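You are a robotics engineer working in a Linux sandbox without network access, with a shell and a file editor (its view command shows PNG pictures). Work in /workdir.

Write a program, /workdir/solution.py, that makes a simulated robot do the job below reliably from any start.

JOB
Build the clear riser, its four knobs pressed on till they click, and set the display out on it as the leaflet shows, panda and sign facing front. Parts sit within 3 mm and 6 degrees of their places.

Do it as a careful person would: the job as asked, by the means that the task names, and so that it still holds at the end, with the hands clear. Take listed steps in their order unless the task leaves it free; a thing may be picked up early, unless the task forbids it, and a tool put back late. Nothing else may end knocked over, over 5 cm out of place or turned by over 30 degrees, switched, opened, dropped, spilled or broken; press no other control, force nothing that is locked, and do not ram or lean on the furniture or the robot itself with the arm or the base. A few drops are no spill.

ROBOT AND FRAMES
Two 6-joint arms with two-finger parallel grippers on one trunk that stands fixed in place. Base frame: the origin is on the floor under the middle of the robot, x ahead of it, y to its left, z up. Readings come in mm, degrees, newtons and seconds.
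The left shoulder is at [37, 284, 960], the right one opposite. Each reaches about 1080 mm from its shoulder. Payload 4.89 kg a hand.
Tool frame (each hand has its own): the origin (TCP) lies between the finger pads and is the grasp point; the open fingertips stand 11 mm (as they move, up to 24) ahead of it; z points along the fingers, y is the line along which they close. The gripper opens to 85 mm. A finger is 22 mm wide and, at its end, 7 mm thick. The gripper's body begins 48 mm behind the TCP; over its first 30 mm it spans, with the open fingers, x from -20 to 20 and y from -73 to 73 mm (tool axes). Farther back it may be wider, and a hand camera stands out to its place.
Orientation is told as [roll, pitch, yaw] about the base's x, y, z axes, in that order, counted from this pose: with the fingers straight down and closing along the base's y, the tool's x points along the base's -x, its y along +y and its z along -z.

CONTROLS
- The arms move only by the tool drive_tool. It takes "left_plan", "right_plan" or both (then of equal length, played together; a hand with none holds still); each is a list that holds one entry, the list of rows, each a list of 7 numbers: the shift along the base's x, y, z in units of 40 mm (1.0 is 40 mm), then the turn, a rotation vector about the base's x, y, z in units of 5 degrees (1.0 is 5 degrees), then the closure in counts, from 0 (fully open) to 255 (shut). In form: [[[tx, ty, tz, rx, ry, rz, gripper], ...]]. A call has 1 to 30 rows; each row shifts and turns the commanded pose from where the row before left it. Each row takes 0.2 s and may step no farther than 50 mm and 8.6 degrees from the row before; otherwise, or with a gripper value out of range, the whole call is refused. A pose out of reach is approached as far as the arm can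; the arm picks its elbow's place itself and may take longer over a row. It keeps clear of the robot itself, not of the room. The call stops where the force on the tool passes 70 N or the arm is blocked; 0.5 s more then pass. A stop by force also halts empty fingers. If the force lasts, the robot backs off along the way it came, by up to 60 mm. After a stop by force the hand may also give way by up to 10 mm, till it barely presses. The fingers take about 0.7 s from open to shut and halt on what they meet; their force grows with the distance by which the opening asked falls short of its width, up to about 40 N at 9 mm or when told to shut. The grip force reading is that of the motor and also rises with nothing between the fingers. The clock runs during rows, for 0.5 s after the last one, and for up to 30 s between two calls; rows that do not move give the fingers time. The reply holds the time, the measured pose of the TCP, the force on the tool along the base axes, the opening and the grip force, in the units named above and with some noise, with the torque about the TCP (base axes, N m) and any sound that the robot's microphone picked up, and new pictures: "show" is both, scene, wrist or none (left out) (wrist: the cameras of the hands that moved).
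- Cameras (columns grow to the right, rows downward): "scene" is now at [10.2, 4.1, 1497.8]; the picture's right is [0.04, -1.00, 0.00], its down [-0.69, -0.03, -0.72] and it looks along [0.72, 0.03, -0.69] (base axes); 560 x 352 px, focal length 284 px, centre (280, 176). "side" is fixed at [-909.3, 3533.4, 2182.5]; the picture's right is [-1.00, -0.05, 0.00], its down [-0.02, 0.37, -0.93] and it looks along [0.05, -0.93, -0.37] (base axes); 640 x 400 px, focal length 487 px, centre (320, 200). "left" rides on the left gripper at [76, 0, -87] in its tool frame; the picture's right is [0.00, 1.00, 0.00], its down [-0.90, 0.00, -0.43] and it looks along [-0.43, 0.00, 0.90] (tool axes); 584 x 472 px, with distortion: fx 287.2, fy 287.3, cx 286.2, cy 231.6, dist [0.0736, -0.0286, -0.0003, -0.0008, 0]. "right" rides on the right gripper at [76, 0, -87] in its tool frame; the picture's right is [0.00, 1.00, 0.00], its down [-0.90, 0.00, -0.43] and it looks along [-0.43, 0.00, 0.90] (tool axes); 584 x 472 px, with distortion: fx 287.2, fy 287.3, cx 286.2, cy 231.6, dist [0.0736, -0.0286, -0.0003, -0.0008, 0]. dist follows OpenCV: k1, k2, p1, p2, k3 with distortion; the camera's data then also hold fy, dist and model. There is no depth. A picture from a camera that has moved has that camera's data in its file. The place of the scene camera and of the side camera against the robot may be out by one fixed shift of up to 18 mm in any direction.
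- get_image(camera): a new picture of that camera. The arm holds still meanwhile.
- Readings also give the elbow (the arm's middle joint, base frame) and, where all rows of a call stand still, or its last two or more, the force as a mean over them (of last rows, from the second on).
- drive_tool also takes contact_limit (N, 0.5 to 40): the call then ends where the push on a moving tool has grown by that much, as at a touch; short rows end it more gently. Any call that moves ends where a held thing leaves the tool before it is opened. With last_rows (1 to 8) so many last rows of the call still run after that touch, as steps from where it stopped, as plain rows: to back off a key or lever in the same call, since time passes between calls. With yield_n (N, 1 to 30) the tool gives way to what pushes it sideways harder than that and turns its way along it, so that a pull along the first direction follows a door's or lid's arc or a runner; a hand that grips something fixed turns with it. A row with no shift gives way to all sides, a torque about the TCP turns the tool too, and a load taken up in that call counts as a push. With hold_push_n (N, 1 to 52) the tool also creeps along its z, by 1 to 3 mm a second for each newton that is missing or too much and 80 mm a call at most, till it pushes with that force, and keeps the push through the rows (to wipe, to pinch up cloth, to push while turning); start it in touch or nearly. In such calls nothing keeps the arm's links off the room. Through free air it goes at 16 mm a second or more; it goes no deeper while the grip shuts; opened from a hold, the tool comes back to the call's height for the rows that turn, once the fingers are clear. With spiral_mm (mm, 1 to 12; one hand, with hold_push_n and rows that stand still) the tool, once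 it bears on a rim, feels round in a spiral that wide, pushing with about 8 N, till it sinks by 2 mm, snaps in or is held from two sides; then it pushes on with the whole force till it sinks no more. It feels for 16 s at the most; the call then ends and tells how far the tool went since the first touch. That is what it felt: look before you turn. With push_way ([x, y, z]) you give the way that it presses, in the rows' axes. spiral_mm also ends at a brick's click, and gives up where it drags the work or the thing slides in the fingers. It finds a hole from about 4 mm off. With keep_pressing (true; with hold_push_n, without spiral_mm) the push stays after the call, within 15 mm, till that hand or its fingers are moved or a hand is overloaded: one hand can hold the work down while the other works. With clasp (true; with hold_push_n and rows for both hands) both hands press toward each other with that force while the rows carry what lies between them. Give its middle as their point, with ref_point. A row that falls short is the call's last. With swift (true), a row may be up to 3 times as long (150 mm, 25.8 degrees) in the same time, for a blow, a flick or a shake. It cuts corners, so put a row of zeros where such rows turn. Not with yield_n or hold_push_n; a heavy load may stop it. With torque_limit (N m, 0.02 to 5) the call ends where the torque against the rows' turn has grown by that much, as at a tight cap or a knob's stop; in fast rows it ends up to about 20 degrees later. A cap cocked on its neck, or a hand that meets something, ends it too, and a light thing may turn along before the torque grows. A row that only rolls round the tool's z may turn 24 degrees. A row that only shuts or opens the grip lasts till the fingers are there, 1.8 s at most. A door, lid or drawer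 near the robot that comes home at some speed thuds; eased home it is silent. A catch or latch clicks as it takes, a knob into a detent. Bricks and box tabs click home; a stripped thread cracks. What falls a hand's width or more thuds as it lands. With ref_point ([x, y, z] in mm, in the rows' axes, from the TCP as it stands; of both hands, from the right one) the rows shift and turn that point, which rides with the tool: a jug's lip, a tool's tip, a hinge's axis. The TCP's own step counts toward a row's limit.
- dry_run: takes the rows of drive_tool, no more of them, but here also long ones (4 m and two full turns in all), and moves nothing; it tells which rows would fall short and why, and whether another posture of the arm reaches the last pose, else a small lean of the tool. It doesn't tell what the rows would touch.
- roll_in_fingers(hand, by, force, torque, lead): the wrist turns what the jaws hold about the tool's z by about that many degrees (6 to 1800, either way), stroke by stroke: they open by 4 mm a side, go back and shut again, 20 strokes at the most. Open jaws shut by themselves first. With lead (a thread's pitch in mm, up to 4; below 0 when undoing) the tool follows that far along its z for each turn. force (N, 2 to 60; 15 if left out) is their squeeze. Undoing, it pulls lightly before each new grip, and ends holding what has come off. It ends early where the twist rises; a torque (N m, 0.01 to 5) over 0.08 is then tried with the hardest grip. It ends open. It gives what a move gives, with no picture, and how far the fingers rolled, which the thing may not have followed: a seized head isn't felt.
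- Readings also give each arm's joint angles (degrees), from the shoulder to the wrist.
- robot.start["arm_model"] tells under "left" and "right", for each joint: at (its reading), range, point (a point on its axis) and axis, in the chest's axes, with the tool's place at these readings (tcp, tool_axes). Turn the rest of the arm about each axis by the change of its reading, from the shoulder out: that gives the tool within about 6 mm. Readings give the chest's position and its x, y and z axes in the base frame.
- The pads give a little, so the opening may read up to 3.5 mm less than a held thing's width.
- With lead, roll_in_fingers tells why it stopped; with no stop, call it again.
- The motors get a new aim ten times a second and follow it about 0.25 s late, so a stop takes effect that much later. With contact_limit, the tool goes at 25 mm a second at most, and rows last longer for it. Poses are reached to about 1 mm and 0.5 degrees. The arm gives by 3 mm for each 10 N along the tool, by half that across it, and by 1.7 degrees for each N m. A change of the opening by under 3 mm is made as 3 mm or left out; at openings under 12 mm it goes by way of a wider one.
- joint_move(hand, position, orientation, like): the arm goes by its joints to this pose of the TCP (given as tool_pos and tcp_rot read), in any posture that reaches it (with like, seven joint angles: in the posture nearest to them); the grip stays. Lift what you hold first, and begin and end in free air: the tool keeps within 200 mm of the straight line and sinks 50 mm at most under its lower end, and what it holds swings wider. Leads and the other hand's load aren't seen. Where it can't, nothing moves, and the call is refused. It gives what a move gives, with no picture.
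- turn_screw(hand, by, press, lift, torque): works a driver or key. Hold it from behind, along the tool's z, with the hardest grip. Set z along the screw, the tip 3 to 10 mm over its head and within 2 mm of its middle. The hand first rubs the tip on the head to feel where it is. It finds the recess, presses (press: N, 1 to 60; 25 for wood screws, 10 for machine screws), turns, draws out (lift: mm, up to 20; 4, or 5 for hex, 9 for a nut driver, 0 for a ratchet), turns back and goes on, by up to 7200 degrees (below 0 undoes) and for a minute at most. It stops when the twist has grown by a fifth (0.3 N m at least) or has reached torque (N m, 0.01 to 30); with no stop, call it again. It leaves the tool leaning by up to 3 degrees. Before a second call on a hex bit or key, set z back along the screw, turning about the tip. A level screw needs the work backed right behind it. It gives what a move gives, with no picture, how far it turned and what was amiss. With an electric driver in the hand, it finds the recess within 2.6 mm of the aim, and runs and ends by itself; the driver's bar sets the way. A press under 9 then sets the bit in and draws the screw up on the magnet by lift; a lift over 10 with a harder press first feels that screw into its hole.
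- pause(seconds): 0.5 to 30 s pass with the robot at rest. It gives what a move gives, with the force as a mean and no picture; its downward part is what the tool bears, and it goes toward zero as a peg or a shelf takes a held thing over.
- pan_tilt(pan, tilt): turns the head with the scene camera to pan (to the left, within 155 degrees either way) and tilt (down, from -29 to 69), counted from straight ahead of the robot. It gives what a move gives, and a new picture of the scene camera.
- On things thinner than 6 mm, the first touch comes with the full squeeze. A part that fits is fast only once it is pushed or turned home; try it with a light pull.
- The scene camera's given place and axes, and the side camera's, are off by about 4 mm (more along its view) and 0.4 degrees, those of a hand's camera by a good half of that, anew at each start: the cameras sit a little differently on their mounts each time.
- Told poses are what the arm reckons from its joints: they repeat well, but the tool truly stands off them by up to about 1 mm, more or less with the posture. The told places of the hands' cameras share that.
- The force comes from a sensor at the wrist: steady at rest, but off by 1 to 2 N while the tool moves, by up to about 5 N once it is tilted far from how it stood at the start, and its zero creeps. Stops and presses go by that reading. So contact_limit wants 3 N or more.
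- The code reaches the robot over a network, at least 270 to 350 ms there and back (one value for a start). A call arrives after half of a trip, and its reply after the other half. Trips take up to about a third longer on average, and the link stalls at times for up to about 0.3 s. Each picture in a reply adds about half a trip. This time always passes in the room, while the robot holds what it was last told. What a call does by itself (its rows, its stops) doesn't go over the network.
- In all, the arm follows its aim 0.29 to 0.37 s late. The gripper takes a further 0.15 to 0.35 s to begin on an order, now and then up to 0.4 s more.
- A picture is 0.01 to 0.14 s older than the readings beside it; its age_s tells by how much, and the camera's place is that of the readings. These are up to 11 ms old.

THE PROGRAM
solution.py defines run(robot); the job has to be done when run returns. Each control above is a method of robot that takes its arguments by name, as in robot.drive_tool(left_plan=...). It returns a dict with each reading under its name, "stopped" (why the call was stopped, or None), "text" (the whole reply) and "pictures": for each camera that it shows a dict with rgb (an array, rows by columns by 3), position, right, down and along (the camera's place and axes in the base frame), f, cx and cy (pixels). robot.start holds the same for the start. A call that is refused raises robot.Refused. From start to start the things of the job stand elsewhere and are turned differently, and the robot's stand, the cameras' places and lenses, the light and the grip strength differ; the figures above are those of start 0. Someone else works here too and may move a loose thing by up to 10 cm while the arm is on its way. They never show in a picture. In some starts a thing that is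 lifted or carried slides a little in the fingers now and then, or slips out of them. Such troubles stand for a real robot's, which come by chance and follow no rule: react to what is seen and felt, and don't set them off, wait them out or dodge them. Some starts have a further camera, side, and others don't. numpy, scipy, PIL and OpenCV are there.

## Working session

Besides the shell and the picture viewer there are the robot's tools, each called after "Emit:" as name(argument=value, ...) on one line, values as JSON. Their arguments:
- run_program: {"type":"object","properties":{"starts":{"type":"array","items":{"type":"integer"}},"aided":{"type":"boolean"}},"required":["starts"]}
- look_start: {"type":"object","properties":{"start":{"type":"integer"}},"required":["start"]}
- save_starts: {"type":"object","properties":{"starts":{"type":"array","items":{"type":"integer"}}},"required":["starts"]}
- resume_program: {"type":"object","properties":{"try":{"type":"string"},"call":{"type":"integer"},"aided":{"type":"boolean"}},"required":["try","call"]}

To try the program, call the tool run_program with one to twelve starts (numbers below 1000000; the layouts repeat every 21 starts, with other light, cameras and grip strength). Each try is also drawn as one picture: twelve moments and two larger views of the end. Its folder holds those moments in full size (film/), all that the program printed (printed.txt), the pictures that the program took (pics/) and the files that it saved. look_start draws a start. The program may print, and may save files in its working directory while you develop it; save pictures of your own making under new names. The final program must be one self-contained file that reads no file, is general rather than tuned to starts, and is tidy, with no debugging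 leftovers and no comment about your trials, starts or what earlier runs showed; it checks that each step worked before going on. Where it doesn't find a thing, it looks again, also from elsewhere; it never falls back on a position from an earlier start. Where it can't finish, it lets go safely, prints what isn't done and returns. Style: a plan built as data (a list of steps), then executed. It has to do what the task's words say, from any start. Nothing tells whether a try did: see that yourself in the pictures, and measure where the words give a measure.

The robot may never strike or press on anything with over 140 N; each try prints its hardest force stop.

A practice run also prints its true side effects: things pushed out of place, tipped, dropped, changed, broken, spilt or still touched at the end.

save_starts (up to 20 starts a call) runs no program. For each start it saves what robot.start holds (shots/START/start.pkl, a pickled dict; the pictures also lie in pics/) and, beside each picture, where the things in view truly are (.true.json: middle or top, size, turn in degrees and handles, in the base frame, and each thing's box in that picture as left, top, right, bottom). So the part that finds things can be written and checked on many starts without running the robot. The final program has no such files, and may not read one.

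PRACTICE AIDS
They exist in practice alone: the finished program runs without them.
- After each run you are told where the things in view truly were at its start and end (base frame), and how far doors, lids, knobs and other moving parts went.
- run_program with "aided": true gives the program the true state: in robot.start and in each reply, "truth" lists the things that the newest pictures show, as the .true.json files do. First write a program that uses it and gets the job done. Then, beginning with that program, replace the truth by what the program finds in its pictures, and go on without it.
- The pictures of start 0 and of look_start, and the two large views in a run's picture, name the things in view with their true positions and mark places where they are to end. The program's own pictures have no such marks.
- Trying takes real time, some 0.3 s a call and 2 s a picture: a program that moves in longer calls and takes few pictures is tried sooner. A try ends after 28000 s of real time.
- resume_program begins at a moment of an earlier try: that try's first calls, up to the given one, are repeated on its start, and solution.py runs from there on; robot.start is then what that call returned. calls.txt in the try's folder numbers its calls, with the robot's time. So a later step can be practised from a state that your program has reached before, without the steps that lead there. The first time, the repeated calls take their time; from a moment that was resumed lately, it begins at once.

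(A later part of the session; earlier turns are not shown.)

```bash
cd /workdir && cat src/c_vision.py
```

```text
# -------------------------------------------------------------------------------------- vision

# Ranges of hue, saturation and value, in a picture balanced so that the table is (1, 1, 1).
COLOURS = {
    "table": ((-60, 300), (0, 0.14), (0.4, 1.7)),
    "wood": ((22, 37), (0.33, 0.8), (0.25, 1.9)),
    "yellow": ((38, 58), (0.4, 1), (0.5, 9)),
    "orange": ((9, 27), (0.55, 1), (0.5, 9)),
    "blue": ((205, 238), (0.28, 1), (0.25, 9)),
    "green": ((140, 200), (0.14, 1), (0.08, 0.9)),
    "red": ((-14, 12), (0.4, 1), (0.15, 1.4)),
    "foil": ((105, 153), (0.55, 1), (0.1, 9)),
    "lawn": ((58, 110), (0.3, 1), (0.12, 1.3)),
    "purple": ((-75, 20), (0.13, 0.6), (0.15, 1.1)),
    "brass": ((34, 60), (0.45, 1), (0.15, 9)),
    "rim": ((18, 42), (0.25, 1), (0.5, 9)),
    "paper": ((25, 70), (0.055, 0.32), (0.5, 9)),
    "label": ((25, 60), (0.15, 0.62), (0.4, 9)),
    "glare": ((-60, 300), (0, 0.2), (1.5, 9)),
    "black": ((-60, 300), (0, 1), (0, 0.4)),
    "steel": ((-60, 300), (0, 0.4), (0.3, 0.9)),
    "line": ((-60, 300), (0, 0.5), (0.5, 9)),
}
BITS = {name: 1 << i for i, name in enumerate(COLOURS)}
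HIDDEN = 1 << len(COLOURS)


def bits_of(part):
    return sum(BITS[name] for name in part.colour.split())


@dataclass
class Lens:
    """Corrections to a hand camera: shift (3), turn (3), focal length in percent; table colour."""
    error: np.ndarray = field(default_factory=lambda: np.zeros(7))
    grey: np.ndarray = None


class View:
    """One picture of a hand camera, with the pose of the tool that took it."""

    def __init__(self, picture, lens, tool, opening):
        self.picture, self.lens, self.tool, self.opening = picture, lens, tool, opening
        self.rgb = cv2.GaussianBlur(picture["rgb"].astype(np.float32), (0, 0), 0.7)
        self.size = np.array(self.rgb.shape[1::-1])
        left, _, right = np.linalg.svd([picture[axis] for axis in ("right", "down", "along")])
        self.told = frame(picture["position"], (left @ right).T)
        self.correct()

    def correct(self):
        self.camera = nudged(self.told, self.lens.error[:6])
        self.eye = place_of(self.camera)

    def project(self, points):
        """Pixel positions of points; those behind the camera land far outside the picture."""
        picture, local = self.picture, (points - self.eye) @ self.camera[:3, :3]
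        x, y = (local[..., i] / np.maximum(local[..., 2], 1) for i in (0, 1))
        k1, k2, p1, p2, k3 = picture["dist"]
        r = np.minimum(x * x + y * y, 2)
        gain, zoom = 1 + r * (k1 + r * (k2 + r * k3)), 1 + self.lens.error[6] / 100
        u = (x * gain + 2 * p1 * x * y + p2 * (r + 2 * x * x)) * picture["f"] * zoom
        v = (y * gain + 2 * p2 * x * y + p1 * (r + 2 * y * y)) * picture["fy"] * zoom
        return np.stack([u + picture["cx"] - 0.5, v + picture["cy"] - 0.5], -1)

    def lookup(self, image, pixels):
        """The nearest pixels' values; what lies outside gets the value of the border."""
        index = np.clip(pixels + 0.5, 0, self.size - 1).astype(np.int32)
        return image[index[..., 1], index[..., 0]]

    def cover(self, mask, pose, part):
        points = apply(pose, part.points)
        points = points[(points - self.eye) @ self.camera[:3, 2] > 10]
        if len(points):
            corners = self.project(points).round().astype(np.int32)
            cv2.fillConvexPoly(mask, cv2.convexHull(corners), 1)

    @cached_property
    def own_hand(self):
        mask = np.zeros(self.rgb.shape[:2], np.uint8)
        mask[[0, -1]] = mask[:, [0, -1]] = 1
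        for part in finger_parts(self.opening) + [PALM]:
            self.cover(mask, self.tool, part)
        return mask

    def hidden(self, others=(), thing=None):
        """The pixels that show the hand, or other things that may hide the thing or pass for it."""
        mask = self.own_hand.copy()
        for other in others:
            hides = {"solid": True, "print": True, "line": other.rides_on(thing),
                     "support": thing and thing.shape.radius > 90 and not thing.rides_on(other)}
            for part in other.shape.parts:
                if hides.get(part.role):
                    self.cover(mask, other.pose, part)
        return cv2.dilate(mask, np.ones((5, 5), np.uint8)) > 0

    @cached_property
    def colours(self):
        """For each pixel, the bits of all the colours that it might be."""
        balanced = (self.rgb / self.lens.grey).astype(np.float32)
        hue, saturation, value = cv2.split(cv2.cvtColor(balanced, cv2.COLOR_RGB2HSV))
        grey = balanced.mean(-1)
        opened = cv2.morphologyEx(grey, cv2.MORPH_OPEN, np.ones((7, 7), np.uint8))
        closed = cv2.morphologyEx(grey, cv2.MORPH_CLOSE, np.ones((31, 31), np.uint8))
        dull = cv2.morphologyEx(saturation, cv2.MORPH_OPEN, np.ones((13, 13), np.uint8))
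        also = {"line": grey > 1.1 * opened + 0.02, "steel": grey < 0.88 * closed,
                "rim": saturation > dull + 0.17}
        bits = np.zeros(hue.shape, np.int32)
        for name, (hues, saturations, values) in COLOURS.items():
            match = ((hue - hues[0]) % 360 <= hues[1] - hues[0]) & also.get(name, True)
            match &= (saturation >= saturations[0]) & (saturation <= saturations[1])
            match &= (value >= values[0]) & (value <= values[1])
            if name in ("line", "rim"):
                match = cv2.dilate(match.astype(np.uint8), np.ones((3, 3), np.uint8)) > 0
            bits[match] |= BITS[name]
        return bits


def table_grid(spacing):
    """Points on the part of the table plane that the arms reach."""
    x, y = np.meshgrid(np.arange(520, 1160, spacing), np.arange(-700, 780, spacing), indexing="ij")
    return np.stack([x, y, np.full(x.shape, TABLE)], -1)


def balance(views):
    """The colour of the table, which fills most of these views of one camera."""
    points = table_grid(10)[10:-12, 30:-30].reshape(-1, 3)
    seen = np.vstack([view.lookup(view.rgb, pixels)[~view.lookup(view.hidden(), pixels)]
                      for view in views for pixels in [view.project(points)]])
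    grey = np.median(seen[seen.min(1) > 0.7 * seen.max(1)], axis=0)
    for _ in range(3):
        grey = np.median(seen[(seen / grey).min(1) > 0.88 * (seen / grey).max(1)], axis=0)
    return grey


def table_outline(views):
    """The four corners of the stretch of table top that the views show."""
    points = table_grid(3)
    votes = sum(np.where(view.lookup(view.colours, pixels) & BITS["table"], 1, -1)
                * ~view.lookup(view.hidden(), pixels)
                for view in views for pixels in [view.project(points)])
    bare = cv2.morphologyEx((votes > 0).astype(np.uint8), cv2.MORPH_OPEN, np.ones((7, 7), np.uint8))
    _, labels, stats, _ = cv2.connectedComponentsWithStats(bare)
    top = points[labels == 1 + stats[1:, cv2.CC_STAT_AREA].argmax()]
    return cv2.boxPoints(cv2.minAreaRect(top[:, :2].astype(np.float32)))


def sky():
    """Directions spread evenly over the upper half of a sphere."""
    height, angle = (np.arange(130) + 0.5) / 130, np.arange(130) * np.pi * (3 - 5 ** 0.5)
    return np.c_[np.c_[np.cos(angle), np.sin(angle)] * np.sqrt(1 - height ** 2)[:, None], height]


SKY = sky()


@cache
def template(shape, rest):
    """The shape resting on level ground: its pose, sample points on its surface and on rings
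    around it, their colours, which are on the surface, and their weights from each direction."""
    pose = shape.resting(rest)
    points, normals, bits = shape.samples
    body = apply(pose, shape.points)
    corners = body[ConvexHull(body[:, :2]).vertices] * (1, 1, 0)
    ring = trace(corners, length(corners - np.roll(corners, 1, 0)).sum() / 40)
    outward = np.cross(np.roll(ring, -1, 0) - np.roll(ring, 1, 0), Z)
    ring += outward / length(outward)[:, None] * (5 + shape.radius / 25)
    ring = np.vstack([ring, ring + min(body[:, 2].max(), 90) * Z]) if shape.solids else ring[:0]
    ways = SKY @ pose[:3, :3]
    weights, ring_weights = (ways @ normals.T).clip(min=0), np.ones((len(ways), len(ring)))
    for part in shape.solids:
        weights *= ~part.crossed(points, ways[:, None], 0, 1e3)
        ring_weights *= ~part.crossed(apply(inverse(pose), ring), ways[:, None], -1e3, 1e3)
    return (pose, np.vstack([apply(pose, points), ring]),
            np.r_[bits, np.full(len(ring), bits_of(shape.parts[0]))],
            np.arange(len(points) + len(ring)) < len(points), np.c_[weights, ring_weights])


class Matcher:
    """Tells how well the colours in some views agree with a shape at rest on given spots.

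    The surface has to show its colours, and the rings around it other ones."""

    def __init__(self, thing, views, others, rest):
        self.shape, self.views = thing.shape, views
        self.rest, *self.samples, self.weights = template(thing.shape, rest)
        self.images = [np.where(view.hidden(others, thing), HIDDEN, view.colours) for view in views]

    def tally(self, poses, stride=1):
        """Summed over the views: how much is in sight and how much of that disagrees,
        each for the surface and for the rings."""
        points, bits, surface = (column[::stride] for column in self.samples)
        world = apply(poses, points).astype(np.float32)
        middle = apply(poses, [points.mean(0)])[..., 0, :]
        groups = np.c_[surface, ~surface] / len(points)
        sight, wrong = np.zeros((2,) + poses.shape[:-2] + (2,))
        for view, image in zip(self.views, self.images):
            way = np.einsum("...i,...ij->...j", view.eye - middle, poses[..., :3, :3])
            found = view.lookup(image, view.project(world))
            weight = self.weights[:, ::stride][(way @ SKY.T).argmax(-1)] * (found != HIDDEN)
            sight += weight @ groups
            wrong += (weight * ((found & bits > 0) != surface)) @ groups
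        return sight, wrong

    def score(self, poses, stride=1):
        sight, wrong = self.tally(poses, stride)
        return 0.6 * sight[..., 0] - wrong[..., 0] - wrong[..., 1]

    def likeness(self, pose, least=0.01):
        """The share of the surface that agrees, less what the rings speak against it;
        0 if too little is in sight."""
        sight, wrong = self.tally(pose)
        return 1 - (wrong[0] + wrong[1]) / sight[0] if sight[0] > least else 0

    def climb(self, pose, step, turn):
        """The best pose nearby on the same level."""
        while step > 0.4:
            dx, dy, yaw = grid([0, -step, step], [0, -step, step], np.unique([0, -turn, turn]))
            poses = np.vstack([pose[None], pose @ level(dx, dy, 0, yaw)])
            best = self.score(poses).round(9).argmax()
            pose = poses[best]
            if best == 0:
                step, turn = step / 2, turn / 2
        return pose

    def search(self, spots, allowed, step):
        """The best pose, at any yaw, on a grid of spots; None if the colour is nowhere."""
        main = self.shape.parts[0]
        height = apply(self.rest, main.points)[:, 2].mean()
        hits = sum(view.lookup(image, view.project(spots + height * Z)) & bits_of(main) > 0
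                   for view, image in zip(self.views, self.images))
        hits = cv2.GaussianBlur(hits * allowed * 1.0, (0, 0), self.shape.radius / step / 2.5)
        spots = spots[allowed & (hits > 0.15 * hits.max())]
        spots = spots[np.argsort(-hits[allowed & (hits > 0.15 * hits.max())])[:1200]]
        if len(spots) == 0:
            return None
        repeat = self.shape.repeat if abs(self.rest[2, 2]) > 0.99 else 360
        turn = min(np.degrees(step / self.shape.radius) * 1.5, 20) if repeat > 15 else 0
        poses = frame(spots)[:, None] @ about(Z, np.arange(0, repeat, turn or repeat))
        poses = poses.reshape(-1, 4, 4)
        for stride, keep in ((13, 4000), (3, 300), (1, 4)):
            scores = np.concatenate([self.score(poses[i:i + 5000], stride)
                                     for i in range(0, len(poses), 5000)])
            poses = poses[np.argsort(-scores)[:keep]]
        return max((self.climb(pose, step / 2, turn / 2) for pose in poses), key=self.score)


def contour(view, things):
    """Points on the outlines of the things as the view sees them, the outlines' normals in the
    picture, and which of the points are on printed lines."""
    found = []
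    for thing in things:
        eye = apply(inverse(thing.pose), [view.eye])[0]
        for part in thing.shape.parts:
            if part.role in ("clear", "floor"):
                continue
            first, second = part.silhouette(eye)
            ray = (first + second) / 2 - eye
            spans = view.picture["f"] * length(np.cross(second - first, ray)) / length(ray) ** 2
            edge, share = spread_over(spans, np.clip(spans.sum() / 150, 2.5, 8))
            way = (second - first)[edge]
            points = first[edge] + share * way
            found.append((apply(thing.pose, points),
                          apply(thing.pose, points + way / length(way)[:, None]),
                          np.full(len(points), part.role == "line")))
    points, onward, is_line = (np.concatenate(column) for column in zip(*found))
    seen = np.ones(len(points), bool)
    for thing in things:
        local = apply(inverse(thing.pose), np.vstack([view.eye, points]))
        for solid in thing.shape.solids:
            seen &= ~solid.crossed(local[0], local[1:] - local[0], 0, 1)
    way = view.project(onward[seen]) - view.project(points[seen])
    return points[seen], way[:, ::-1] * (1, -1) / (length(way)[:, None] + 1e-9), is_line[seen]


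def edges(view, things, hidden, reach):
    """Outline points of the things, the pixels of the edges found near them, and their normals."""
    points, across, is_line = contour(view, things)
    pixels = view.project(points)
    offsets = np.arange(-reach - 4, reach + 4.01, 0.25)
    probes = (pixels[:, None] + offsets[:, None] * across[:, None]).astype(np.float32)
    profile = cv2.remap(view.rgb, probes[..., 0], probes[..., 1], cv2.INTER_CUBIC)

    def at(shift):
        return profile[:, 16 + shift:len(offsets) - 16 + shift]

    ridge = np.minimum(length(at(0) - at(-14)), length(at(0) - at(14)))
    ridge *= at(0)[..., 0] > at(-14)[..., 0] / 2 + at(14)[..., 0] / 2
    strength = np.where(is_line[:, None], ridge, length(at(3) - at(-3)))
    sharp = np.where(is_line[:, None], length(2 * at(0) - at(-9) - at(9)), strength)
    rows, last = np.arange(len(points)), strength.shape[1] - 3
    peak = (strength * (1 - 0.3 * (offsets[16:-16] / reach) ** 2)).argmax(1).clip(2, last)
    for _ in range(4):
        peak = (peak + np.argmax([sharp[rows, peak + i] for i in (-1, 0, 1)], 0) - 1).clip(2, last)
    low, middle, high = (sharp[rows, peak + i] for i in (-2, 0, 2))
    bend = np.minimum(low - 2 * middle + high, -1e-6)
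    shift = offsets[16:-16][peak] + np.clip(0.25 * (low - high) / bend, -0.3, 0.3)
    found = pixels + shift[:, None] * across
    good = (strength[rows, peak] > 6) & (abs(shift) < reach - 0.6)
    good &= ~view.lookup(hidden, pixels) & ~view.lookup(hidden, found)
    return points[good], found[good], across[good]


def misfit(view, points, found, across):
    return ((view.project(points) - found) * across).sum(-1)


def refine(things, views, others, spread, reaches=(5, 3, 2, 2)):
    """Move the first thing, which bears the rest, so that all outlines meet the edges in the views.

    `spread` tells how far it may be off along and about the base's axes; 0 holds that motion
    fixed. Returns how many outline points then lie on an edge, and what share that is of those
    in sight."""
    spread = np.array(spread, float)
    free = spread > 0
    masks = [view.hidden(others, things[0]) for view in views]
    start, middle = things[0].pose, things[0].centre

    def motion(values):
        change = np.zeros(6)
        change[free] = values * spread[free]
        return nudged(frame(), change, middle)

    values = np.zeros(free.sum())
    for reach in reaches:
        sightings = [edges(view, things, mask, reach) for view, mask in zip(views, masks)]
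        undo = inverse(motion(values))

        def residuals(trial):
            moved = motion(trial) @ undo
            return np.concatenate([misfit(view, apply(moved, points), *rest)
                                   for view, (points, *rest) in zip(views, sightings)])

        values = least_squares(lambda trial: np.r_[residuals(trial), trial * reach / 4], values,
                               loss="cauchy", f_scale=reach / 4, max_nfev=12).x
        things[0].pose = motion(values) @ start
    agreeing = (abs(residuals(values)) < 0.8).sum()
    in_sight = sum((~view.lookup(mask, view.project(contour(view, things)[0]))).sum()
                   for view, mask in zip(views, masks))
    return agreeing, agreeing / max(in_sight, 1)


def refine_freely(thing, starts, views, others):
    """Refine a thing in all six ways from several starts; it takes the best pose if that fits."""
    expected, fits = thing.pose, []
    for thing.pose in starts:
        fits.append((*refine([thing], views, others, [3, 3, 4, 3, 3, 3], (8, 5, 3, 2)), thing.pose))
    _, share, pose = max(fits, key=lambda fit: fit[0])
    thing.pose = pose if share > 0.5 else expected
    return share > 0.5


def read_sign(sign, view):
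    """Of the four poses in which the sign has the same outline, take the one that its lettering
    tells: the headline is at the top of its front, and its foot and its back are plain."""
    def lettered(low, high):
        x, z = grid(np.arange(-25, 25), np.arange(low, high))
        pixels = view.project(apply(sign.pose, np.c_[x, np.full(len(x), -2), z]))
        dark, light = np.percentile(view.lookup(view.rgb, pixels)[:, 1], (25, 92))
        return light > 1.5 * dark

    if apply(inverse(sign.pose), [view.eye])[0, 1] > 0:
        sign.pose = sign.pose @ about(Z, 180)
    if not lettered(44, 53):
        turn = (0, 180, 0) if lettered(30, 40) else (0, 0, 180)
        sign.pose = nudged(sign.pose, [0, 0, 0, *turn], sign.shape.middle)


def calibrate(deck, views, others):
    """Fit the errors of one camera, and the deck's pose, to the deck's outlines in its views.
    Returns by how many pixels the outlines typically still miss."""
    start, lens = deck.pose, views[0].lens
    spread = np.array([30, 30, 10, 2, 2, 2, 0.3, 0.3, 0.3, 0.7])
    values = np.r_[0, 0, 0, lens.error] / spread

    def adopt(trial):
        (x, y, yaw), lens.error = np.split(trial * spread, [3])
        deck.pose = start @ level(x, y, 0, yaw)
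        for view in views:
            view.correct()

    for reach in (9, 6, 4, 2.5, 2):
        sightings = [edges(view, [deck], view.hidden(others), reach) for view in views]
        undo = inverse(deck.pose)

        def residuals(trial):
            adopt(trial)
            return np.concatenate([misfit(view, apply(deck.pose @ undo, points), *rest)
                                   for view, (points, *rest) in zip(views, sightings)]
                                  + [trial * reach / 8] * 8)

        values = least_squares(residuals, values, loss="cauchy", f_scale=reach / 5, max_nfev=25).x
        adopt(values)
    return np.median(abs(residuals(values)))
```

```bash
cd /workdir && cat src/f_scene.py
```

```text
# ----------------------------------------------------------------------------- what stands where

INVENTORY = ["plinth", "rack", "leaflet", "deck", "red tub", "green tub", "yellow tin",
             "orange tin", "blue tin", "sign in holder", "panda", "dish",
             *["truffle"] * 3, *["knob"] * 4]
PORTABLE = set(HANDLES) - {"plinth", "deck"}
FLOORS = {"plinth": PLINTH_TOP, "deck": DECK_TOP, "dish": DISH_FLOOR}


class Scene:
    """What is known of the table and the things on it."""

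    def __init__(self):
        self.sides, self.things = None, []

    def all(self, kind):
        return [thing for thing in self.things if thing.kind == kind]

    def one(self, kind):
        return self.all(kind)[0]

    def riders(self, base):
        """The thing itself and, after it, everything that stands on it."""
        return [base] + [thing for thing in self.things
                         if thing is not base and thing.rides_on(base)]

    def without(self, *things):
        return [thing for thing in self.things if thing not in things and not thing.lost]

    def inland(self, points):
        """How far the points lie inside the table's edges."""
        return -(points[..., :2] @ self.sides[:, :2].T + self.sides[:, 2]).max(-1)

    def sharpen(self, thing, views, reaches=(5, 3, 2, 2)):
        """Refine the pose of a resting thing by its edges, and by those of the parts set in it."""
        group = [rider for rider in self.riders(thing) if rider is thing or rider.rim]
        turn = 10 if thing.shows_yaw and not (thing.measured and len(views) == 1) else 0
        return refine(group, views, self.without(*group), [4, 4, 0, 0, 0, turn], reaches)

    def confirm(self, thing, views):
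        """Whether the views show the thing about where it should be; if so, update its pose."""
        matcher = Matcher(thing, views, self.without(thing), thing.rest)
        expected, fits = thing.pose, []
        starts = [expected]
        if not thing.measured:
            spot = matcher.climb(expected @ inverse(matcher.rest), 3, 4 * thing.shows_yaw)
            starts.append(spot @ matcher.rest)
        for thing.pose in starts:
            fits.append((*self.sharpen(thing, views), thing.pose))
        count, share, pose = max(fits, key=lambda fit: fit[0])
        likeness = matcher.likeness(pose @ inverse(matcher.rest))
        there = count >= 10 and (share > 0.5 or share > 0.3 and (likeness > 0.55 or count > 100))
        if thing.measured and len(views) == 1:
            # One picture only touches up a measured pose: the more it shows, the more it counts.
            shift = place_of(pose) - place_of(expected)
            there = there and (length(shift) < 2.5 or count > 150)
            pose = frame(shift * count / (count + 60)) @ expected
        thing.pose = pose if there else expected
        return there

    def ground(self, thing, step):
        """A grid of the spots on which the thing could lie, and what is under each."""
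        spots = table_grid(step)
        under = np.full(spots.shape[:2], None)
        for base in self.without(*self.riders(thing)):
            if base.kind in FLOORS and base.shape.radius > thing.shape.radius:
                top = base.pose[2, 3] + FLOORS[base.kind]
                local = apply(inverse(base.pose), spots)
                over = (abs(local[..., :2]) < base.shape.points.max(0)[:2]).all(-1)
                over &= spots[..., 2] < top
                spots[over, 2], under[over] = top, base
        return spots, under

    def matches(self, thing, views, rests, near, within, skip=()):
        """For each way of resting, the seat that suits the thing's colours best: within a
        distance of a point, but not around the points to skip. The likeliest comes first."""
        step = 5 if thing.kind == "deck" else float(np.clip(thing.shape.radius / 5, 4, 16))
        spots, under = self.ground(thing, step)
        allowed = (self.inland(spots) > 8) & (length(spots[..., :2] - near[:2]) < within)
        for point in skip:
            allowed &= length(spots[..., :2] - point[:2]) > 15
        found = []
        for rest in rests:
            matcher = Matcher(thing, views, self.without(*self.riders(thing)), rest)
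            spot = matcher.search(spots, allowed, step)
            if spot is None or self.inland(place_of(spot)) < 0 or matcher.likeness(spot, 0.1) < 0.42:
                continue
            base, pose = under.flat[length(spots - place_of(spot)).argmin()], spot @ matcher.rest
            found.append((matcher.likeness(spot), Seat(base, inverse(base.pose) @ pose if base else pose)))
        return [seat for _, seat in sorted(found, key=lambda entry: -entry[0])]

    def discover(self, thing, views, rests=("upright",), near=Z, within=np.inf, skip=()):
        """Search the views for the thing; tells whether it was found."""
        seats = self.matches(thing, views, rests, near, within, skip)
        if seats:
            seats[0].receive(thing)
            self.sharpen(thing, views)
        return bool(seats)

    def identify(self, thing, views):
        """Settle how a thing rests: of all the ways that its colours allow, it is the one whose
        outlines meet the most edges in close views. Tells whether they meet enough."""
        def turns(vectors):
            return [nudged(frame(), [0, 0, 0, *turn], thing.centre) @ thing.pose for turn in vectors]

        def rate(weight):
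            counts, shares = np.transpose([self.recount(thing, view) for view in views])
            fits.append((weight * counts @ shares, counts @ shares / max(counts.sum(), 1), thing.seat))

        fits, radius = [], thing.shape.radius
        for seat in self.matches(thing, views, thing.shape.rests, thing.centre, radius + 10):
            seat.receive(thing)
            yaws = np.arange(0, 360, (30 if radius < 20 else 180) if thing.lies else 360)
            for thing.pose in turns(np.outer(yaws, Z)):
                self.sharpen(thing, views, (8, 5, 3))
                rate(1)
        if not fits:
            return False
        max(fits, key=lambda fit: fit[0])[2].receive(thing)
        if thing.lies and radius > 30:
            # One side of it may be propped up on something.
            tilted = np.array(turns(12 * about(Z, np.arange(0, 360, 45))[:, :3, 0]))
            refine_freely(thing, raised(tilted, radius / 6), views, self.without(thing))
            rate(0.85)
        _, share, seat = max(fits, key=lambda fit: fit[0])
        seat.receive(thing)
        if thing.kind == "sign":
            read_sign(thing, views[0])
        return share > 0.45

    def recount(self, thing, view):
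        """How many outline points of the thing meet edges, and what share, after a small shift."""
        pose, group = thing.pose, self.riders(thing)
        result = refine(group, [view], self.without(*group), [1.5, 1.5, 0, 0, 0, 0], (4, 2))
        thing.pose = pose
        return result

    def free_spots(self, thing, near, reserved=()):
        """Well spread spots on the table with room for the thing, the nearest first."""
        relief = Relief(self.without(thing) + list(reserved))
        room = cv2.distanceTransform((relief.heights[0] <= TABLE).astype(np.uint8), cv2.DIST_L2, 3)
        spots = table_grid(10).reshape(-1, 3)
        room = room[tuple(relief.cells(spots).T)] - length(thing.shape.points[:, :2]).max()
        tools = frame(spots + 70 * Z) @ DOWN
        reached = np.maximum(posture(1, tools)[0], posture(-1, tools)[0]) > 15
        cost = length(spots[:, :2] - near[:2]) - 4 * room.clip(max=60)
        cost[(room < 22) | (self.inland(spots) < 55) | ~reached] = np.inf
        while np.isfinite(cost).any():
            spot = spots[cost.argmin()]
            yield spot
            cost[length(spots - spot) < 70] = np.inf

    def in_the_way(self, thing, paths, margin):
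        """For each path of a sliding thing, which of the other things it comes too near."""
        others = self.without(*self.riders(thing))
        limit = thing.shape.points.max(0)[:2] + margin
        hits = []
        for other in others:
            points = apply(other.pose, thing_skin(other.shape)[:, :3])
            points = points[points[:, 2] < TABLE + 70] * (1, 1, 0)
            edge = trace(points[ConvexHull(points[:, :2]).vertices], 12)
            hits.append((abs(apply(inverse(paths), edge)[..., :2]) < limit).all(-1).any((-1, -2)))
        return others, np.transpose(hits)
```

```bash
cd /workdir && cat src/g_job.py
```

```text
# ------------------------------------------------------------------------------------- the job

OVERVIEW = {1: [(620, 480, 0), (830, 420, -8), (700, 150, -3)],
            -1: [(720, -450, -3), (830, -200, -8), (620, -80, 0)]}
# Where along the deck the camera looks, from how far, and the tool's yaw and pitch.
CALIBRATION = [(110, 260, -70, 0), (110, 185, -40, 8), (-80, 185, -40, -8), (-80, 260, 20, 0),
               (-80, 185, 70, 8), (110, 185, 70, -8), (110, 260, 130, 0), (20, 200, 140, -12)]
HIGH = TABLE + 170                              # the fingers pass over any loose thing from here
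SHALLOW = ["knob", "truffle", "dish"]           # these cannot hang much lower in the fingers


class Failure(Exception):
    """The job cannot go on."""


class Job:
    """The robot's skills, and what it knows."""

    def __init__(self, robot):
        self.hands = {1: Hand(robot, "left", 1), -1: Hand(robot, "right", -1)}
        self.scene, self.first_views = Scene(), []
        self.placed, self.clicked = {}, set()

    # ---- moving about

    def travel(self, hand, goal, gap=25):
        """Bring the hand, with what it holds, over the goal and clear of everything."""
        body = np.vstack([gripper_skin(round(opening)) for opening in (hand.opening, hand.asked)])
        if hand.held:
            load = thing_skin(hand.held.shape)
            body = np.vstack([body, np.c_[apply(inverse(hand.grasp), load[:, :3]), load[:, 3]]])
        carried = self.scene.riders(hand.held) if hand.held else []
        relief = Relief([thing for thing in self.scene.things if thing not in carried])
        path = relief.route(hand.side, hand.tool, goal, body, gap)
        hand.go(path[:2] + path[3::2] + path[-1:], 20 if hand.held else 49)

    def park(self, hand):
        rest = tool_pose((630, 520 * hand.side, 1060), (0, 0, 0))
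        if length(place_of(hand.tool) - place_of(rest)) > 10:
            self.travel(hand, rest)

    def use(self, side):
        """The hand of this side, once the other one is out of its way."""
        self.park(self.hands[-side])
        return self.hands[side]

    def view_from(self, hand, pose):
        self.travel(hand, pose)
        return hand.look()

    def overview(self, side):
        hand = self.use(side)
        return [self.view_from(hand, tool_pose((x, y, 1080), (0, pitch, 0)))
                for x, y, pitch in OVERVIEW[side]]

    def look_around(self, point, distance, pitch, yaws):
        """Views of a point from several sides."""
        busy = [side for side, hand in self.hands.items() if hand.held]
        hand = self.use(busy[0] if busy else 1 if point[1] > 0 else -1)
        if not busy:
            hand.asked = OPEN
        return [self.view_from(hand, vantage(point, distance, (0, pitch, yaw))) for yaw in yaws]

    # ---- finding things

    def survey(self):
        views = self.first_views = []
        for side, hand in self.hands.items():
            views += self.overview(side)
            hand.lens.grey = balance(views[-3:])
        self.scene.sides = ConvexHull(table_outline(views)).equations
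        self.scene.things = [Thing(kind, frame(), lost=True) for kind in INVENTORY]
        for thing in self.scene.things:
            thing.lost = not self.scene.discover(thing, views)

    def list_parts(self):
        """Add the posts, which stand in their rack, and the sign, which stands in its holder."""
        rack, holder = self.scene.one("rack"), self.scene.one("sign in holder")
        front = 0 if holder.pose[0, 1] > 0 else 180
        self.scene.things += [Thing("sign", holder.pose @ level(0, 0, 6, front), holder, 12)]
        self.scene.things += [Thing("post", rack.pose @ level(x, y, 5), rack, 13)
                              for x, y in RACK_HOLES]

    def lookouts(self, last):
        """Ever more views in which to search, each with how far from the last place to do so."""
        if self.scene.inland(last) > -50:
            yield self.look_around(last, 330, -5, (-60, 0, 60)), 220
        yield self.overview(1) + self.overview(-1), np.inf
        for y, x in product((-420, -140, 140, 420), (700, 950)):
            yield self.look_around(np.array([x, y, TABLE]), 330, -10, (-100, 100)), np.inf

    def search(self, thing):
        """Look for a lost thing: on the seats that it may still be on, around where it was,
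        and then all over the table."""
        last, mistaken = thing.centre * (1, 1, 0) + TABLE * Z, []
        for hand in self.hands.values():
            if hand.tool[2, 3] < HIGH:
                self.travel(hand, raised(hand.tool, HIGH - hand.tool[2, 3]))
        for seat in thing.seats:
            near = length(place_of(seat.pose)[:2] - last[:2]) < 100
            if near and (seat.rim or thing.kind not in PORTABLE):
                seat.receive(thing)
                views = self.look_around(thing.centre, 190 + thing.shape.radius / 2, -15, (-50, 50))
                if thing.on:
                    self.see(thing.on, *views)
                if self.sits(thing, views):
                    return
        for views, within in self.lookouts(last):
            for _ in range(3):
                if not self.scene.discover(thing, views, thing.shape.rests, last, within, mistaken):
                    break
                mistaken.append(thing.centre)
                if self.examine(thing):
                    return
        raise Failure(f"the {thing.kind} is nowhere to be seen")

    def examine(self, thing):
        """Whether close views from all round show the thing; they tell how it rests."""
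        thing.lost = False
        distance = min(130 + 2 * thing.shape.radius, 330)
        views = self.look_around(thing.centre, distance, -18, (-120, -40, 40, 120))
        thing.lost = not self.scene.identify(thing, views)
        return not thing.lost

    def sits(self, thing, views):
        """Whether the views show the thing on the seat that it was given."""
        seat = thing.pose
        thing.lost = not self.scene.confirm(thing, views)
        if thing.rim and thing.kind != "deck":
            thing.pose = seat
        return not thing.lost

    def see(self, thing, *views):
        """Update the pose of a thing that should be in the views."""
        if not self.scene.confirm(thing, views):
            thing.lose()
            raise Setback(f"the {thing.kind} is not where it was")

    def glance(self, hand, base):
        """Update the pose of what is under the hand, from higher up if too little of it shows."""
        here, view = hand.tool, hand.look()
        if not self.scene.confirm(base, [view]):
            view = self.view_from(hand, raised(here, 110))
            self.see(base, view)
            self.travel(hand, here, 16)
        return view

    def look_at_ends(self, thing, hand):
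        ends = apply(thing.pose, [(-110, 20, 20), (110, 20, 20)])
        return [self.view_from(hand, vantage(end, 270, (0, -5, 0))) for end in ends]

    def measure(self, thing, hand):
        """Fix the pose of the plinth or of the deck."""
        views = self.look_at_ends(thing, hand)
        self.see(thing, *views)
        thing.measured = True
        return views

    def calibrate(self, side):
        deck, hand = self.scene.one("deck"), self.use(side)
        middle = deck.centre * (1, 1, 0) + TABLE * Z
        views = [self.view_from(hand, vantage(middle + side * along * Y, far, (0, pitch, -side * yaw)))
                 for along, far, yaw, pitch in CALIBRATION]
        self.scene.sharpen(deck, views, (12, 8, 5))
        if calibrate(deck, views, self.scene.without(deck)) > 0.5:
            hand.lens.error = np.zeros(7)
            deck.lose()
            raise Setback("the pictures of the deck disagree")

    def review(self):
        """Go over the first pictures again, now that the cameras are known better."""
        for view in self.first_views:
            view.correct()
        for thing in self.scene.without(self.scene.one("deck")):
            if thing.on is None:
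                self.scene.confirm(thing, self.first_views)

    # ---- taking, carrying and setting down

    def plan(self, thing, goal, start=None):
        """The best move of a thing to the goal, from where it is or from another pose."""
        others = self.scene.without(*self.scene.riders(thing))
        if start is not None:
            thing = Thing(thing.kind, start)
        before = Relief(others if thing.kind == "plinth" else others + self.scene.riders(thing))
        return choose_move(thing, goal, before, Relief(others), handles(thing.kind, thing.rest))

    def take(self, thing, move):
        hand = self.use(move.side)
        hand.asked, planned = move.opening, thing.pose
        self.travel(hand, planned @ move.grasp)
        seen = thing.on if thing.rim and thing.kind != "deck" else thing
        self.glance(hand, seen)
        if length(place_of(thing.pose) - place_of(planned)) > 12 \
                or angle_between(thing.pose, planned) > 12:
            raise Setback(f"the {thing.kind} has moved")
        grip = thing.pose @ move.grasp
        thing.misses += 1
        if hand.lower(grip, limit=6) > 2.5:
            thing.lose()
            raise Setback(f"the fingers met something above the {thing.kind}")
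        hand.move_fingers(move.handle.width - move.handle.squeeze)
        if abs(hand.opening - move.handle.width) > min(move.handle.squeeze - 1.3, 3.5):
            hand.move_fingers(move.opening)
            self.travel(hand, hand.tool)
            thing.lose()
            raise Setback(f"the fingers did not close on the {thing.kind} as they should")
        miss = inverse(grip) @ hand.tool
        hand.grasp = move.grasp @ frame(place_of(miss) * (1, 0, 1))
        hand.held, hand.handle, hand.tries = thing, move.handle, 0
        if seen.kind == "sign in holder":
            seen.kind = "holder"
        thing.seats = [thing.seat]
        thing.attach(None)
        thing.rim, thing.measured, thing.misses = 0, False, 0
        return hand

    def release(self, hand):
        hand.held, width = None, hand.opening
        hand.move_fingers(width + hand.handle.gap)
        if hand.opening < width + 2.5:
            hand.move_fingers(width + hand.handle.gap + 4)
        self.travel(hand, hand.tool)

    def insert(self, hand, goal, rim):
        """Lower the held thing into its hole or onto its peg."""
        def home():
            return hand.tool[2, 3] - (goal @ hand.grasp)[2, 3] < 3

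        def sink():
            hand.lower(goal @ hand.grasp, rim + 8)
            if not home():
                hand.press(8)
            return home()

        if sink():
            return
        # It has missed, or it has slid down in the fingers: a touch beside the seat tells which.
        hand.rise(rim + 6)
        beside = frame(6 * hand.tool[:3, 1] + rim * Z) @ goal
        slid = max(hand.lower(beside @ hand.grasp, 45), 0)
        hand.grasp = raised(hand.grasp, slid)
        hand.rise(6)
        if not sink():
            hand.press(10, spiral_mm=5)
        if not home():
            raise Setback(f"the {hand.held.kind} does not go down into its place")

    def set_down(self, hand, seat):
        """Bring the held thing to the seat, let go of it there and look at it."""
        thing = self.use(hand.side).held
        self.travel(hand, seat.pose @ hand.grasp, 16 if thing.kind in SHALLOW else 38)
        if thing.kind == "deck":
            refine_freely(thing, raised(thing.pose, [0, -6, -12, -18]), [hand.look()], [])
            hand.grasp = inverse(thing.pose) @ hand.tool
        elif seat.base:
            self.glance(hand, seat.base)
        hand.clicked = False
        if seat.rim:
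            self.insert(hand, seat.pose, seat.rim)
        else:
            hand.lower(raised(seat.pose @ hand.grasp, hand.handle.hover), 10)
        if hand.clicked:
            self.clicked.add(thing)
        seat.receive(thing)
        self.release(hand)
        if not self.check(hand, thing):
            raise Setback(f"the {thing.kind} is not where it was put")

    def check(self, hand, thing):
        """Whether a thing that the hand has just let go of is where it should be."""
        if thing.on is None:
            return self.examine(thing)
        if thing.kind == "deck":
            seat, views = thing.seat, self.look_at_ends(thing, hand)
            thing.lost = not refine_freely(thing, raised(thing.pose, [0, 6, 12]), views, [])
            if seat.holds(thing):
                seat.receive(thing)
        elif thing.kind == "sign":
            view = self.view_from(hand, vantage(thing.centre, 190, (0, -20, 0)))
            if self.sits(thing, [view]):
                read_sign(thing, view)
        else:
            self.sits(thing, [self.glance(hand, thing.on)])
        return not thing.lost

    def deliver(self, hand):
        """Set the held thing down: on its goal or, after two tries, back where it came from;
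        failing that too, on whatever is under it."""
        thing, choice = hand.held, hand.tries // 2
        hand.tries += 1
        if choice < len(thing.seats):
            self.set_down(hand, thing.seats[choice])
            return
        height = apply(thing.pose, thing.shape.points)[:, 2].min() - TABLE
        hand.lower(raised(hand.tool, -height))
        self.release(hand)
        thing.lost = True

    def carry(self, thing, move, seat):
        hand = self.take(thing, move)
        thing.seats.insert(0, Seat(seat.base, seat.place @ move.spin, seat.rim))
        self.deliver(hand)

    def transfer(self, thing, seat):
        """Move the thing to the seat if that can be done at once, else to a spot on the way.
        A thing that has fallen over is first stood up, if it can stand."""
        fallen = thing.rest != "upright" and "upright" in thing.shape.rests
        if thing.kind == "sign" and thing.pose[2, 1] > 0.5:     # face down, it goes in backwards
            seat = Seat(seat.base, seat.place @ about(Z, 180), seat.rim)
        move = None if fallen else self.plan(thing, seat.pose)
        if move is None:
            move, seat = self.relay(thing, None if fallen else seat.pose)
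        elif thing.kind == "deck":
            self.measure(seat.base, self.use(move.side))
        self.carry(thing, move, seat)

    def relay(self, thing, goal=None, reserved=()):
        """A move to a free spot on the table, and that spot. From there the thing has to get to
        the goal or, without one, onto its feet."""
        near = thing.centre if goal is None else place_of(goal)
        spots = list(islice(self.scene.free_spots(thing, near, reserved), 10))
        rests = [rest for rest in thing.shape.rests if RESTS[rest][0] <= 90]
        for rest, spot, yaw in product(rests[:1] if thing.rest == "upright" else rests,
                                       spots, (-90, 0, 90, 180)):
            seat = Seat(None, level(*spot, yaw) @ thing.shape.resting(rest))
            move = self.plan(thing, seat.pose)
            goals = level(*spot, [-90, 0, 90, 180]) if goal is None else [goal]
            if move and any(self.plan(thing, onward, seat.pose) for onward in goals):
                return move, seat
        raise Failure(f"there is no way to take the {thing.kind}")

    # ---- making room

    def slide(self, thing, goals, costs):
        """Drag the thing over the table to the cheapest goal, or clear one thing from its way."""
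        share = np.linspace(0, 1, 25)
        index, bulge_x, bulge_y = grid(range(len(goals)), (0, -40, 40), (0, -50, 50, -100, 100))
        places = np.linspace(place_of(thing.pose), place_of(goals[index]), 25, axis=1)
        places += np.c_[bulge_x, bulge_y, 0 * index][:, None] * np.sin(np.pi * share)[:, None]
        yaws = yaw_of(thing.pose) + np.outer(wrap(yaw_of(goals[index]) - yaw_of(thing.pose)), share)
        paths = frame(places) @ about(Z, yaws)
        others, blocked = self.scene.in_the_way(thing, paths[:, 2:], 7)
        movable = np.array([other.kind in PORTABLE and other.on is None for other in others])
        cost = costs[index] + np.hypot(bulge_x, bulge_y) / 60 + blocked @ np.where(movable, 3, 100)
        cost += 0.7 * self.scene.in_the_way(thing, paths[:, -1:], 25)[1].sum(1)
        best = cost.argmin()
        path, blockers = paths[best], list(compress(others, blocked[best] & movable))
        if (blocked[best] & ~movable).any():
            raise Failure(f"there is no room to slide the {thing.kind}")
        if blockers:
            swept = [Thing(thing.kind, pose) for pose in path[::3]]
            self.carry(blockers[0], *self.relay(blockers[0], reserved=swept))
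            return
        move = self.plan(thing, path[-1])
        if move is None:
            raise Failure(f"there is no way to take the {thing.kind}")
        hand = self.take(thing, move)
        thing.seats = []
        drift = place_of(thing.pose) - place_of(path[0])
        hand.go(frame(np.outer(1 - share, drift))[1:] @ path[1:] @ hand.grasp, 12)
        self.release(hand)
        thing.pose = level(*thing.pose[:2, 3], TABLE, yaw_of(thing.pose))
        self.see(thing, self.view_from(hand, raised(hand.tool, 70)))

    # ---- the steps; those that return False have done a part of their work and are called again

    def park_deck(self):
        deck = self.scene.one("deck")
        yaw = -90 if deck.pose[0, 1] > 0 else 90
        spare = self.scene.inland(place_of(deck.pose) * X) - (30 if yaw < 0 else 42)
        if abs(spare) < 6 and abs(yaw_of(deck.pose) - yaw) < 2.5:
            return True
        sideways = np.arange(-60, 61, 20)
        self.slide(deck, level(deck.pose[0, 3] - spare, deck.pose[1, 3] + sideways, TABLE, yaw),
                   abs(sideways) / 40)
        return False

    def draw_plinth(self):
        plinth, deck = self.scene.one("plinth"), self.scene.one("deck")
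        x = deck.pose[0, 3] + (182 if deck.pose[0, 1] > 0 else 165)
        ys = np.arange(-60, 141, 10)
        self.slide(plinth, level(x, ys, TABLE, -90), ((ys - 55) / 55) ** 2)
        return abs(plinth.pose[0, 3] - x) < 10 and abs(yaw_of(plinth.pose) + 90) < 5

    def gauge(self, kind):
        self.measure(self.scene.one(kind), self.use(1))

    def put(self, kind, base, place, rim):
        seat = Seat(self.scene.one(base), level(*place), rim)
        taken = [thing for key, thing in self.placed.items() if key != (kind, place)]
        thing = min((thing for thing in self.scene.all(kind) if thing not in taken),
                    key=lambda thing: length(thing.centre - place_of(seat.pose)))
        if not seat.holds(thing):
            self.transfer(thing, seat)
            return False
        self.placed[kind, place] = thing
        return True

    def press_knob(self, place):
        knob = self.placed["knob", place]
        if knob in self.clicked:
            return
        relief = Relief(self.scene.without(knob))
        move = choose_move(knob, knob.pose, relief, relief, [KNOB_TOP])
        if move is None:
            raise Failure("there is no way to reach the knob")
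        hand = self.use(move.side)
        hand.asked, hand.clicked = 0, False
        self.travel(hand, knob.pose @ move.grasp)
        self.glance(hand, knob.on)
        if abs(hand.lower(raised(knob.pose @ move.grasp, -6), 14) - 6) > 4:
            raise Setback("the fingertips do not bear on the knob")
        for force in (20, 35, 50):
            reached = hand.press(force, 2)
            if hand.clicked:
                break
        self.travel(hand, hand.tool)
        if not hand.clicked and reached < 46:
            raise Setback("the knob has not clicked")

    def look_over(self, steps):
        """Look at everything on the deck again, and go through these steps once more."""
        deck = self.scene.one("deck")
        views = self.measure(deck, self.use(1 if self.hands[1].tool[1, 3] < 400 else -1))
        for thing in self.scene.riders(deck)[1:]:
            self.see(thing, *views)
        return all(step.action(self, *step.details) for step in steps)

    def finish(self):
        for hand in self.hands.values():
            self.park(hand)

    # ---- keeping at it

    def recover(self):
        """Find again what is lost, and set down what is still held."""
        for thing in self.scene.things:
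            if thing.lost:
                self.search(thing)
        for hand in self.hands.values():
            if hand.held:
                self.deliver(hand)

    def attempt(self, step):
        for _ in range(20):
            try:
                self.recover()
                if step.action(self, *step.details) in (None, True):
                    return
            except Setback as setback:
                print(f"{step.title}: {setback}; trying again")
        raise Failure("too many attempts")

    def give_up(self):
        """Put back what is held and move the hands clear."""
        for hand in self.hands.values():
            hand.tries = max(hand.tries, 2)
            while hand.held and hand.tries < 8:
                with suppress(Setback):
                    self.deliver(hand)
        with suppress(Setback):
            self.finish()


@dataclass(frozen=True)
class Step:
    title: str
    action: object
    details: tuple = ()


def put(title, kind, base, at, height, rim=0):
    return Step(title, Job.put, (kind, base, (*at, height), rim))


POST_FOOT = 7
LOOSE_KNOB = POST_FOOT + SHOULDER + DECK_TOP + 1.4
DISPLAY = [
    *[put(f"set the {kind} on its mark", kind, "deck", MARKS[kind], DECK_TOP)
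      for kind in ("green tub", "red tub", "dish", "panda")],
    *[put(f"lay truffle {n} in the dish", "truffle", "dish", (0, y), DISH_FLOOR)
      for n, y in enumerate((29, 0, -29), 1)],
]
PLAN = [
    Step("find the parts", Job.survey),
    Step("count the posts and the sign", Job.list_parts),
    Step("calibrate the right camera", Job.calibrate, (-1,)),
    Step("calibrate the left camera", Job.calibrate, (1,)),
    Step("place the parts more exactly", Job.review),
    Step("slide the deck to the table's edge", Job.park_deck),
    Step("draw the plinth within reach", Job.draw_plinth),
    Step("measure the plinth", Job.gauge, ("plinth",)),
    *[put(f"stand post {n} in the plinth", "post", "plinth", at, POST_FOOT, rim=13)
      for n, at in enumerate(POST_HOLES, 1)],
    put("stand the sign in its slot", "sign", "plinth", SLOT, PLINTH_TOP, rim=12),
    *[put(f"set the {colour} tin in its socket", f"{colour} tin", "plinth", at, 6, rim=14)
      for colour, at in SOCKETS.items()],
    put("lay the deck on the posts", "deck", "plinth", (0, 35.5), POST_FOOT + SHOULDER, rim=15),
    *[put(f"set knob {n} on its post", "knob", "plinth", at, LOOSE_KNOB, rim=8.5)
      for n, at in enumerate(POST_HOLES, 1)],
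    *[Step(f"press knob {n} till it clicks", Job.press_knob, ((*at, LOOSE_KNOB),))
      for n, at in enumerate(POST_HOLES, 1)],
    Step("measure the deck", Job.gauge, ("deck",)),
    *DISPLAY,
    Step("look the display over", Job.look_over, (DISPLAY,)),
    Step("move the hands clear", Job.finish),
]


def run(robot):
    job = Job(robot)
    for index, step in enumerate(PLAN):
        try:
            job.attempt(step)
        except Failure as failure:
            job.give_up()
            print(f"Stopped: {failure}. Not done:", "; ".join(step.title for step in PLAN[index:]))
            return
    print("The riser is built and the display is set out.")
```

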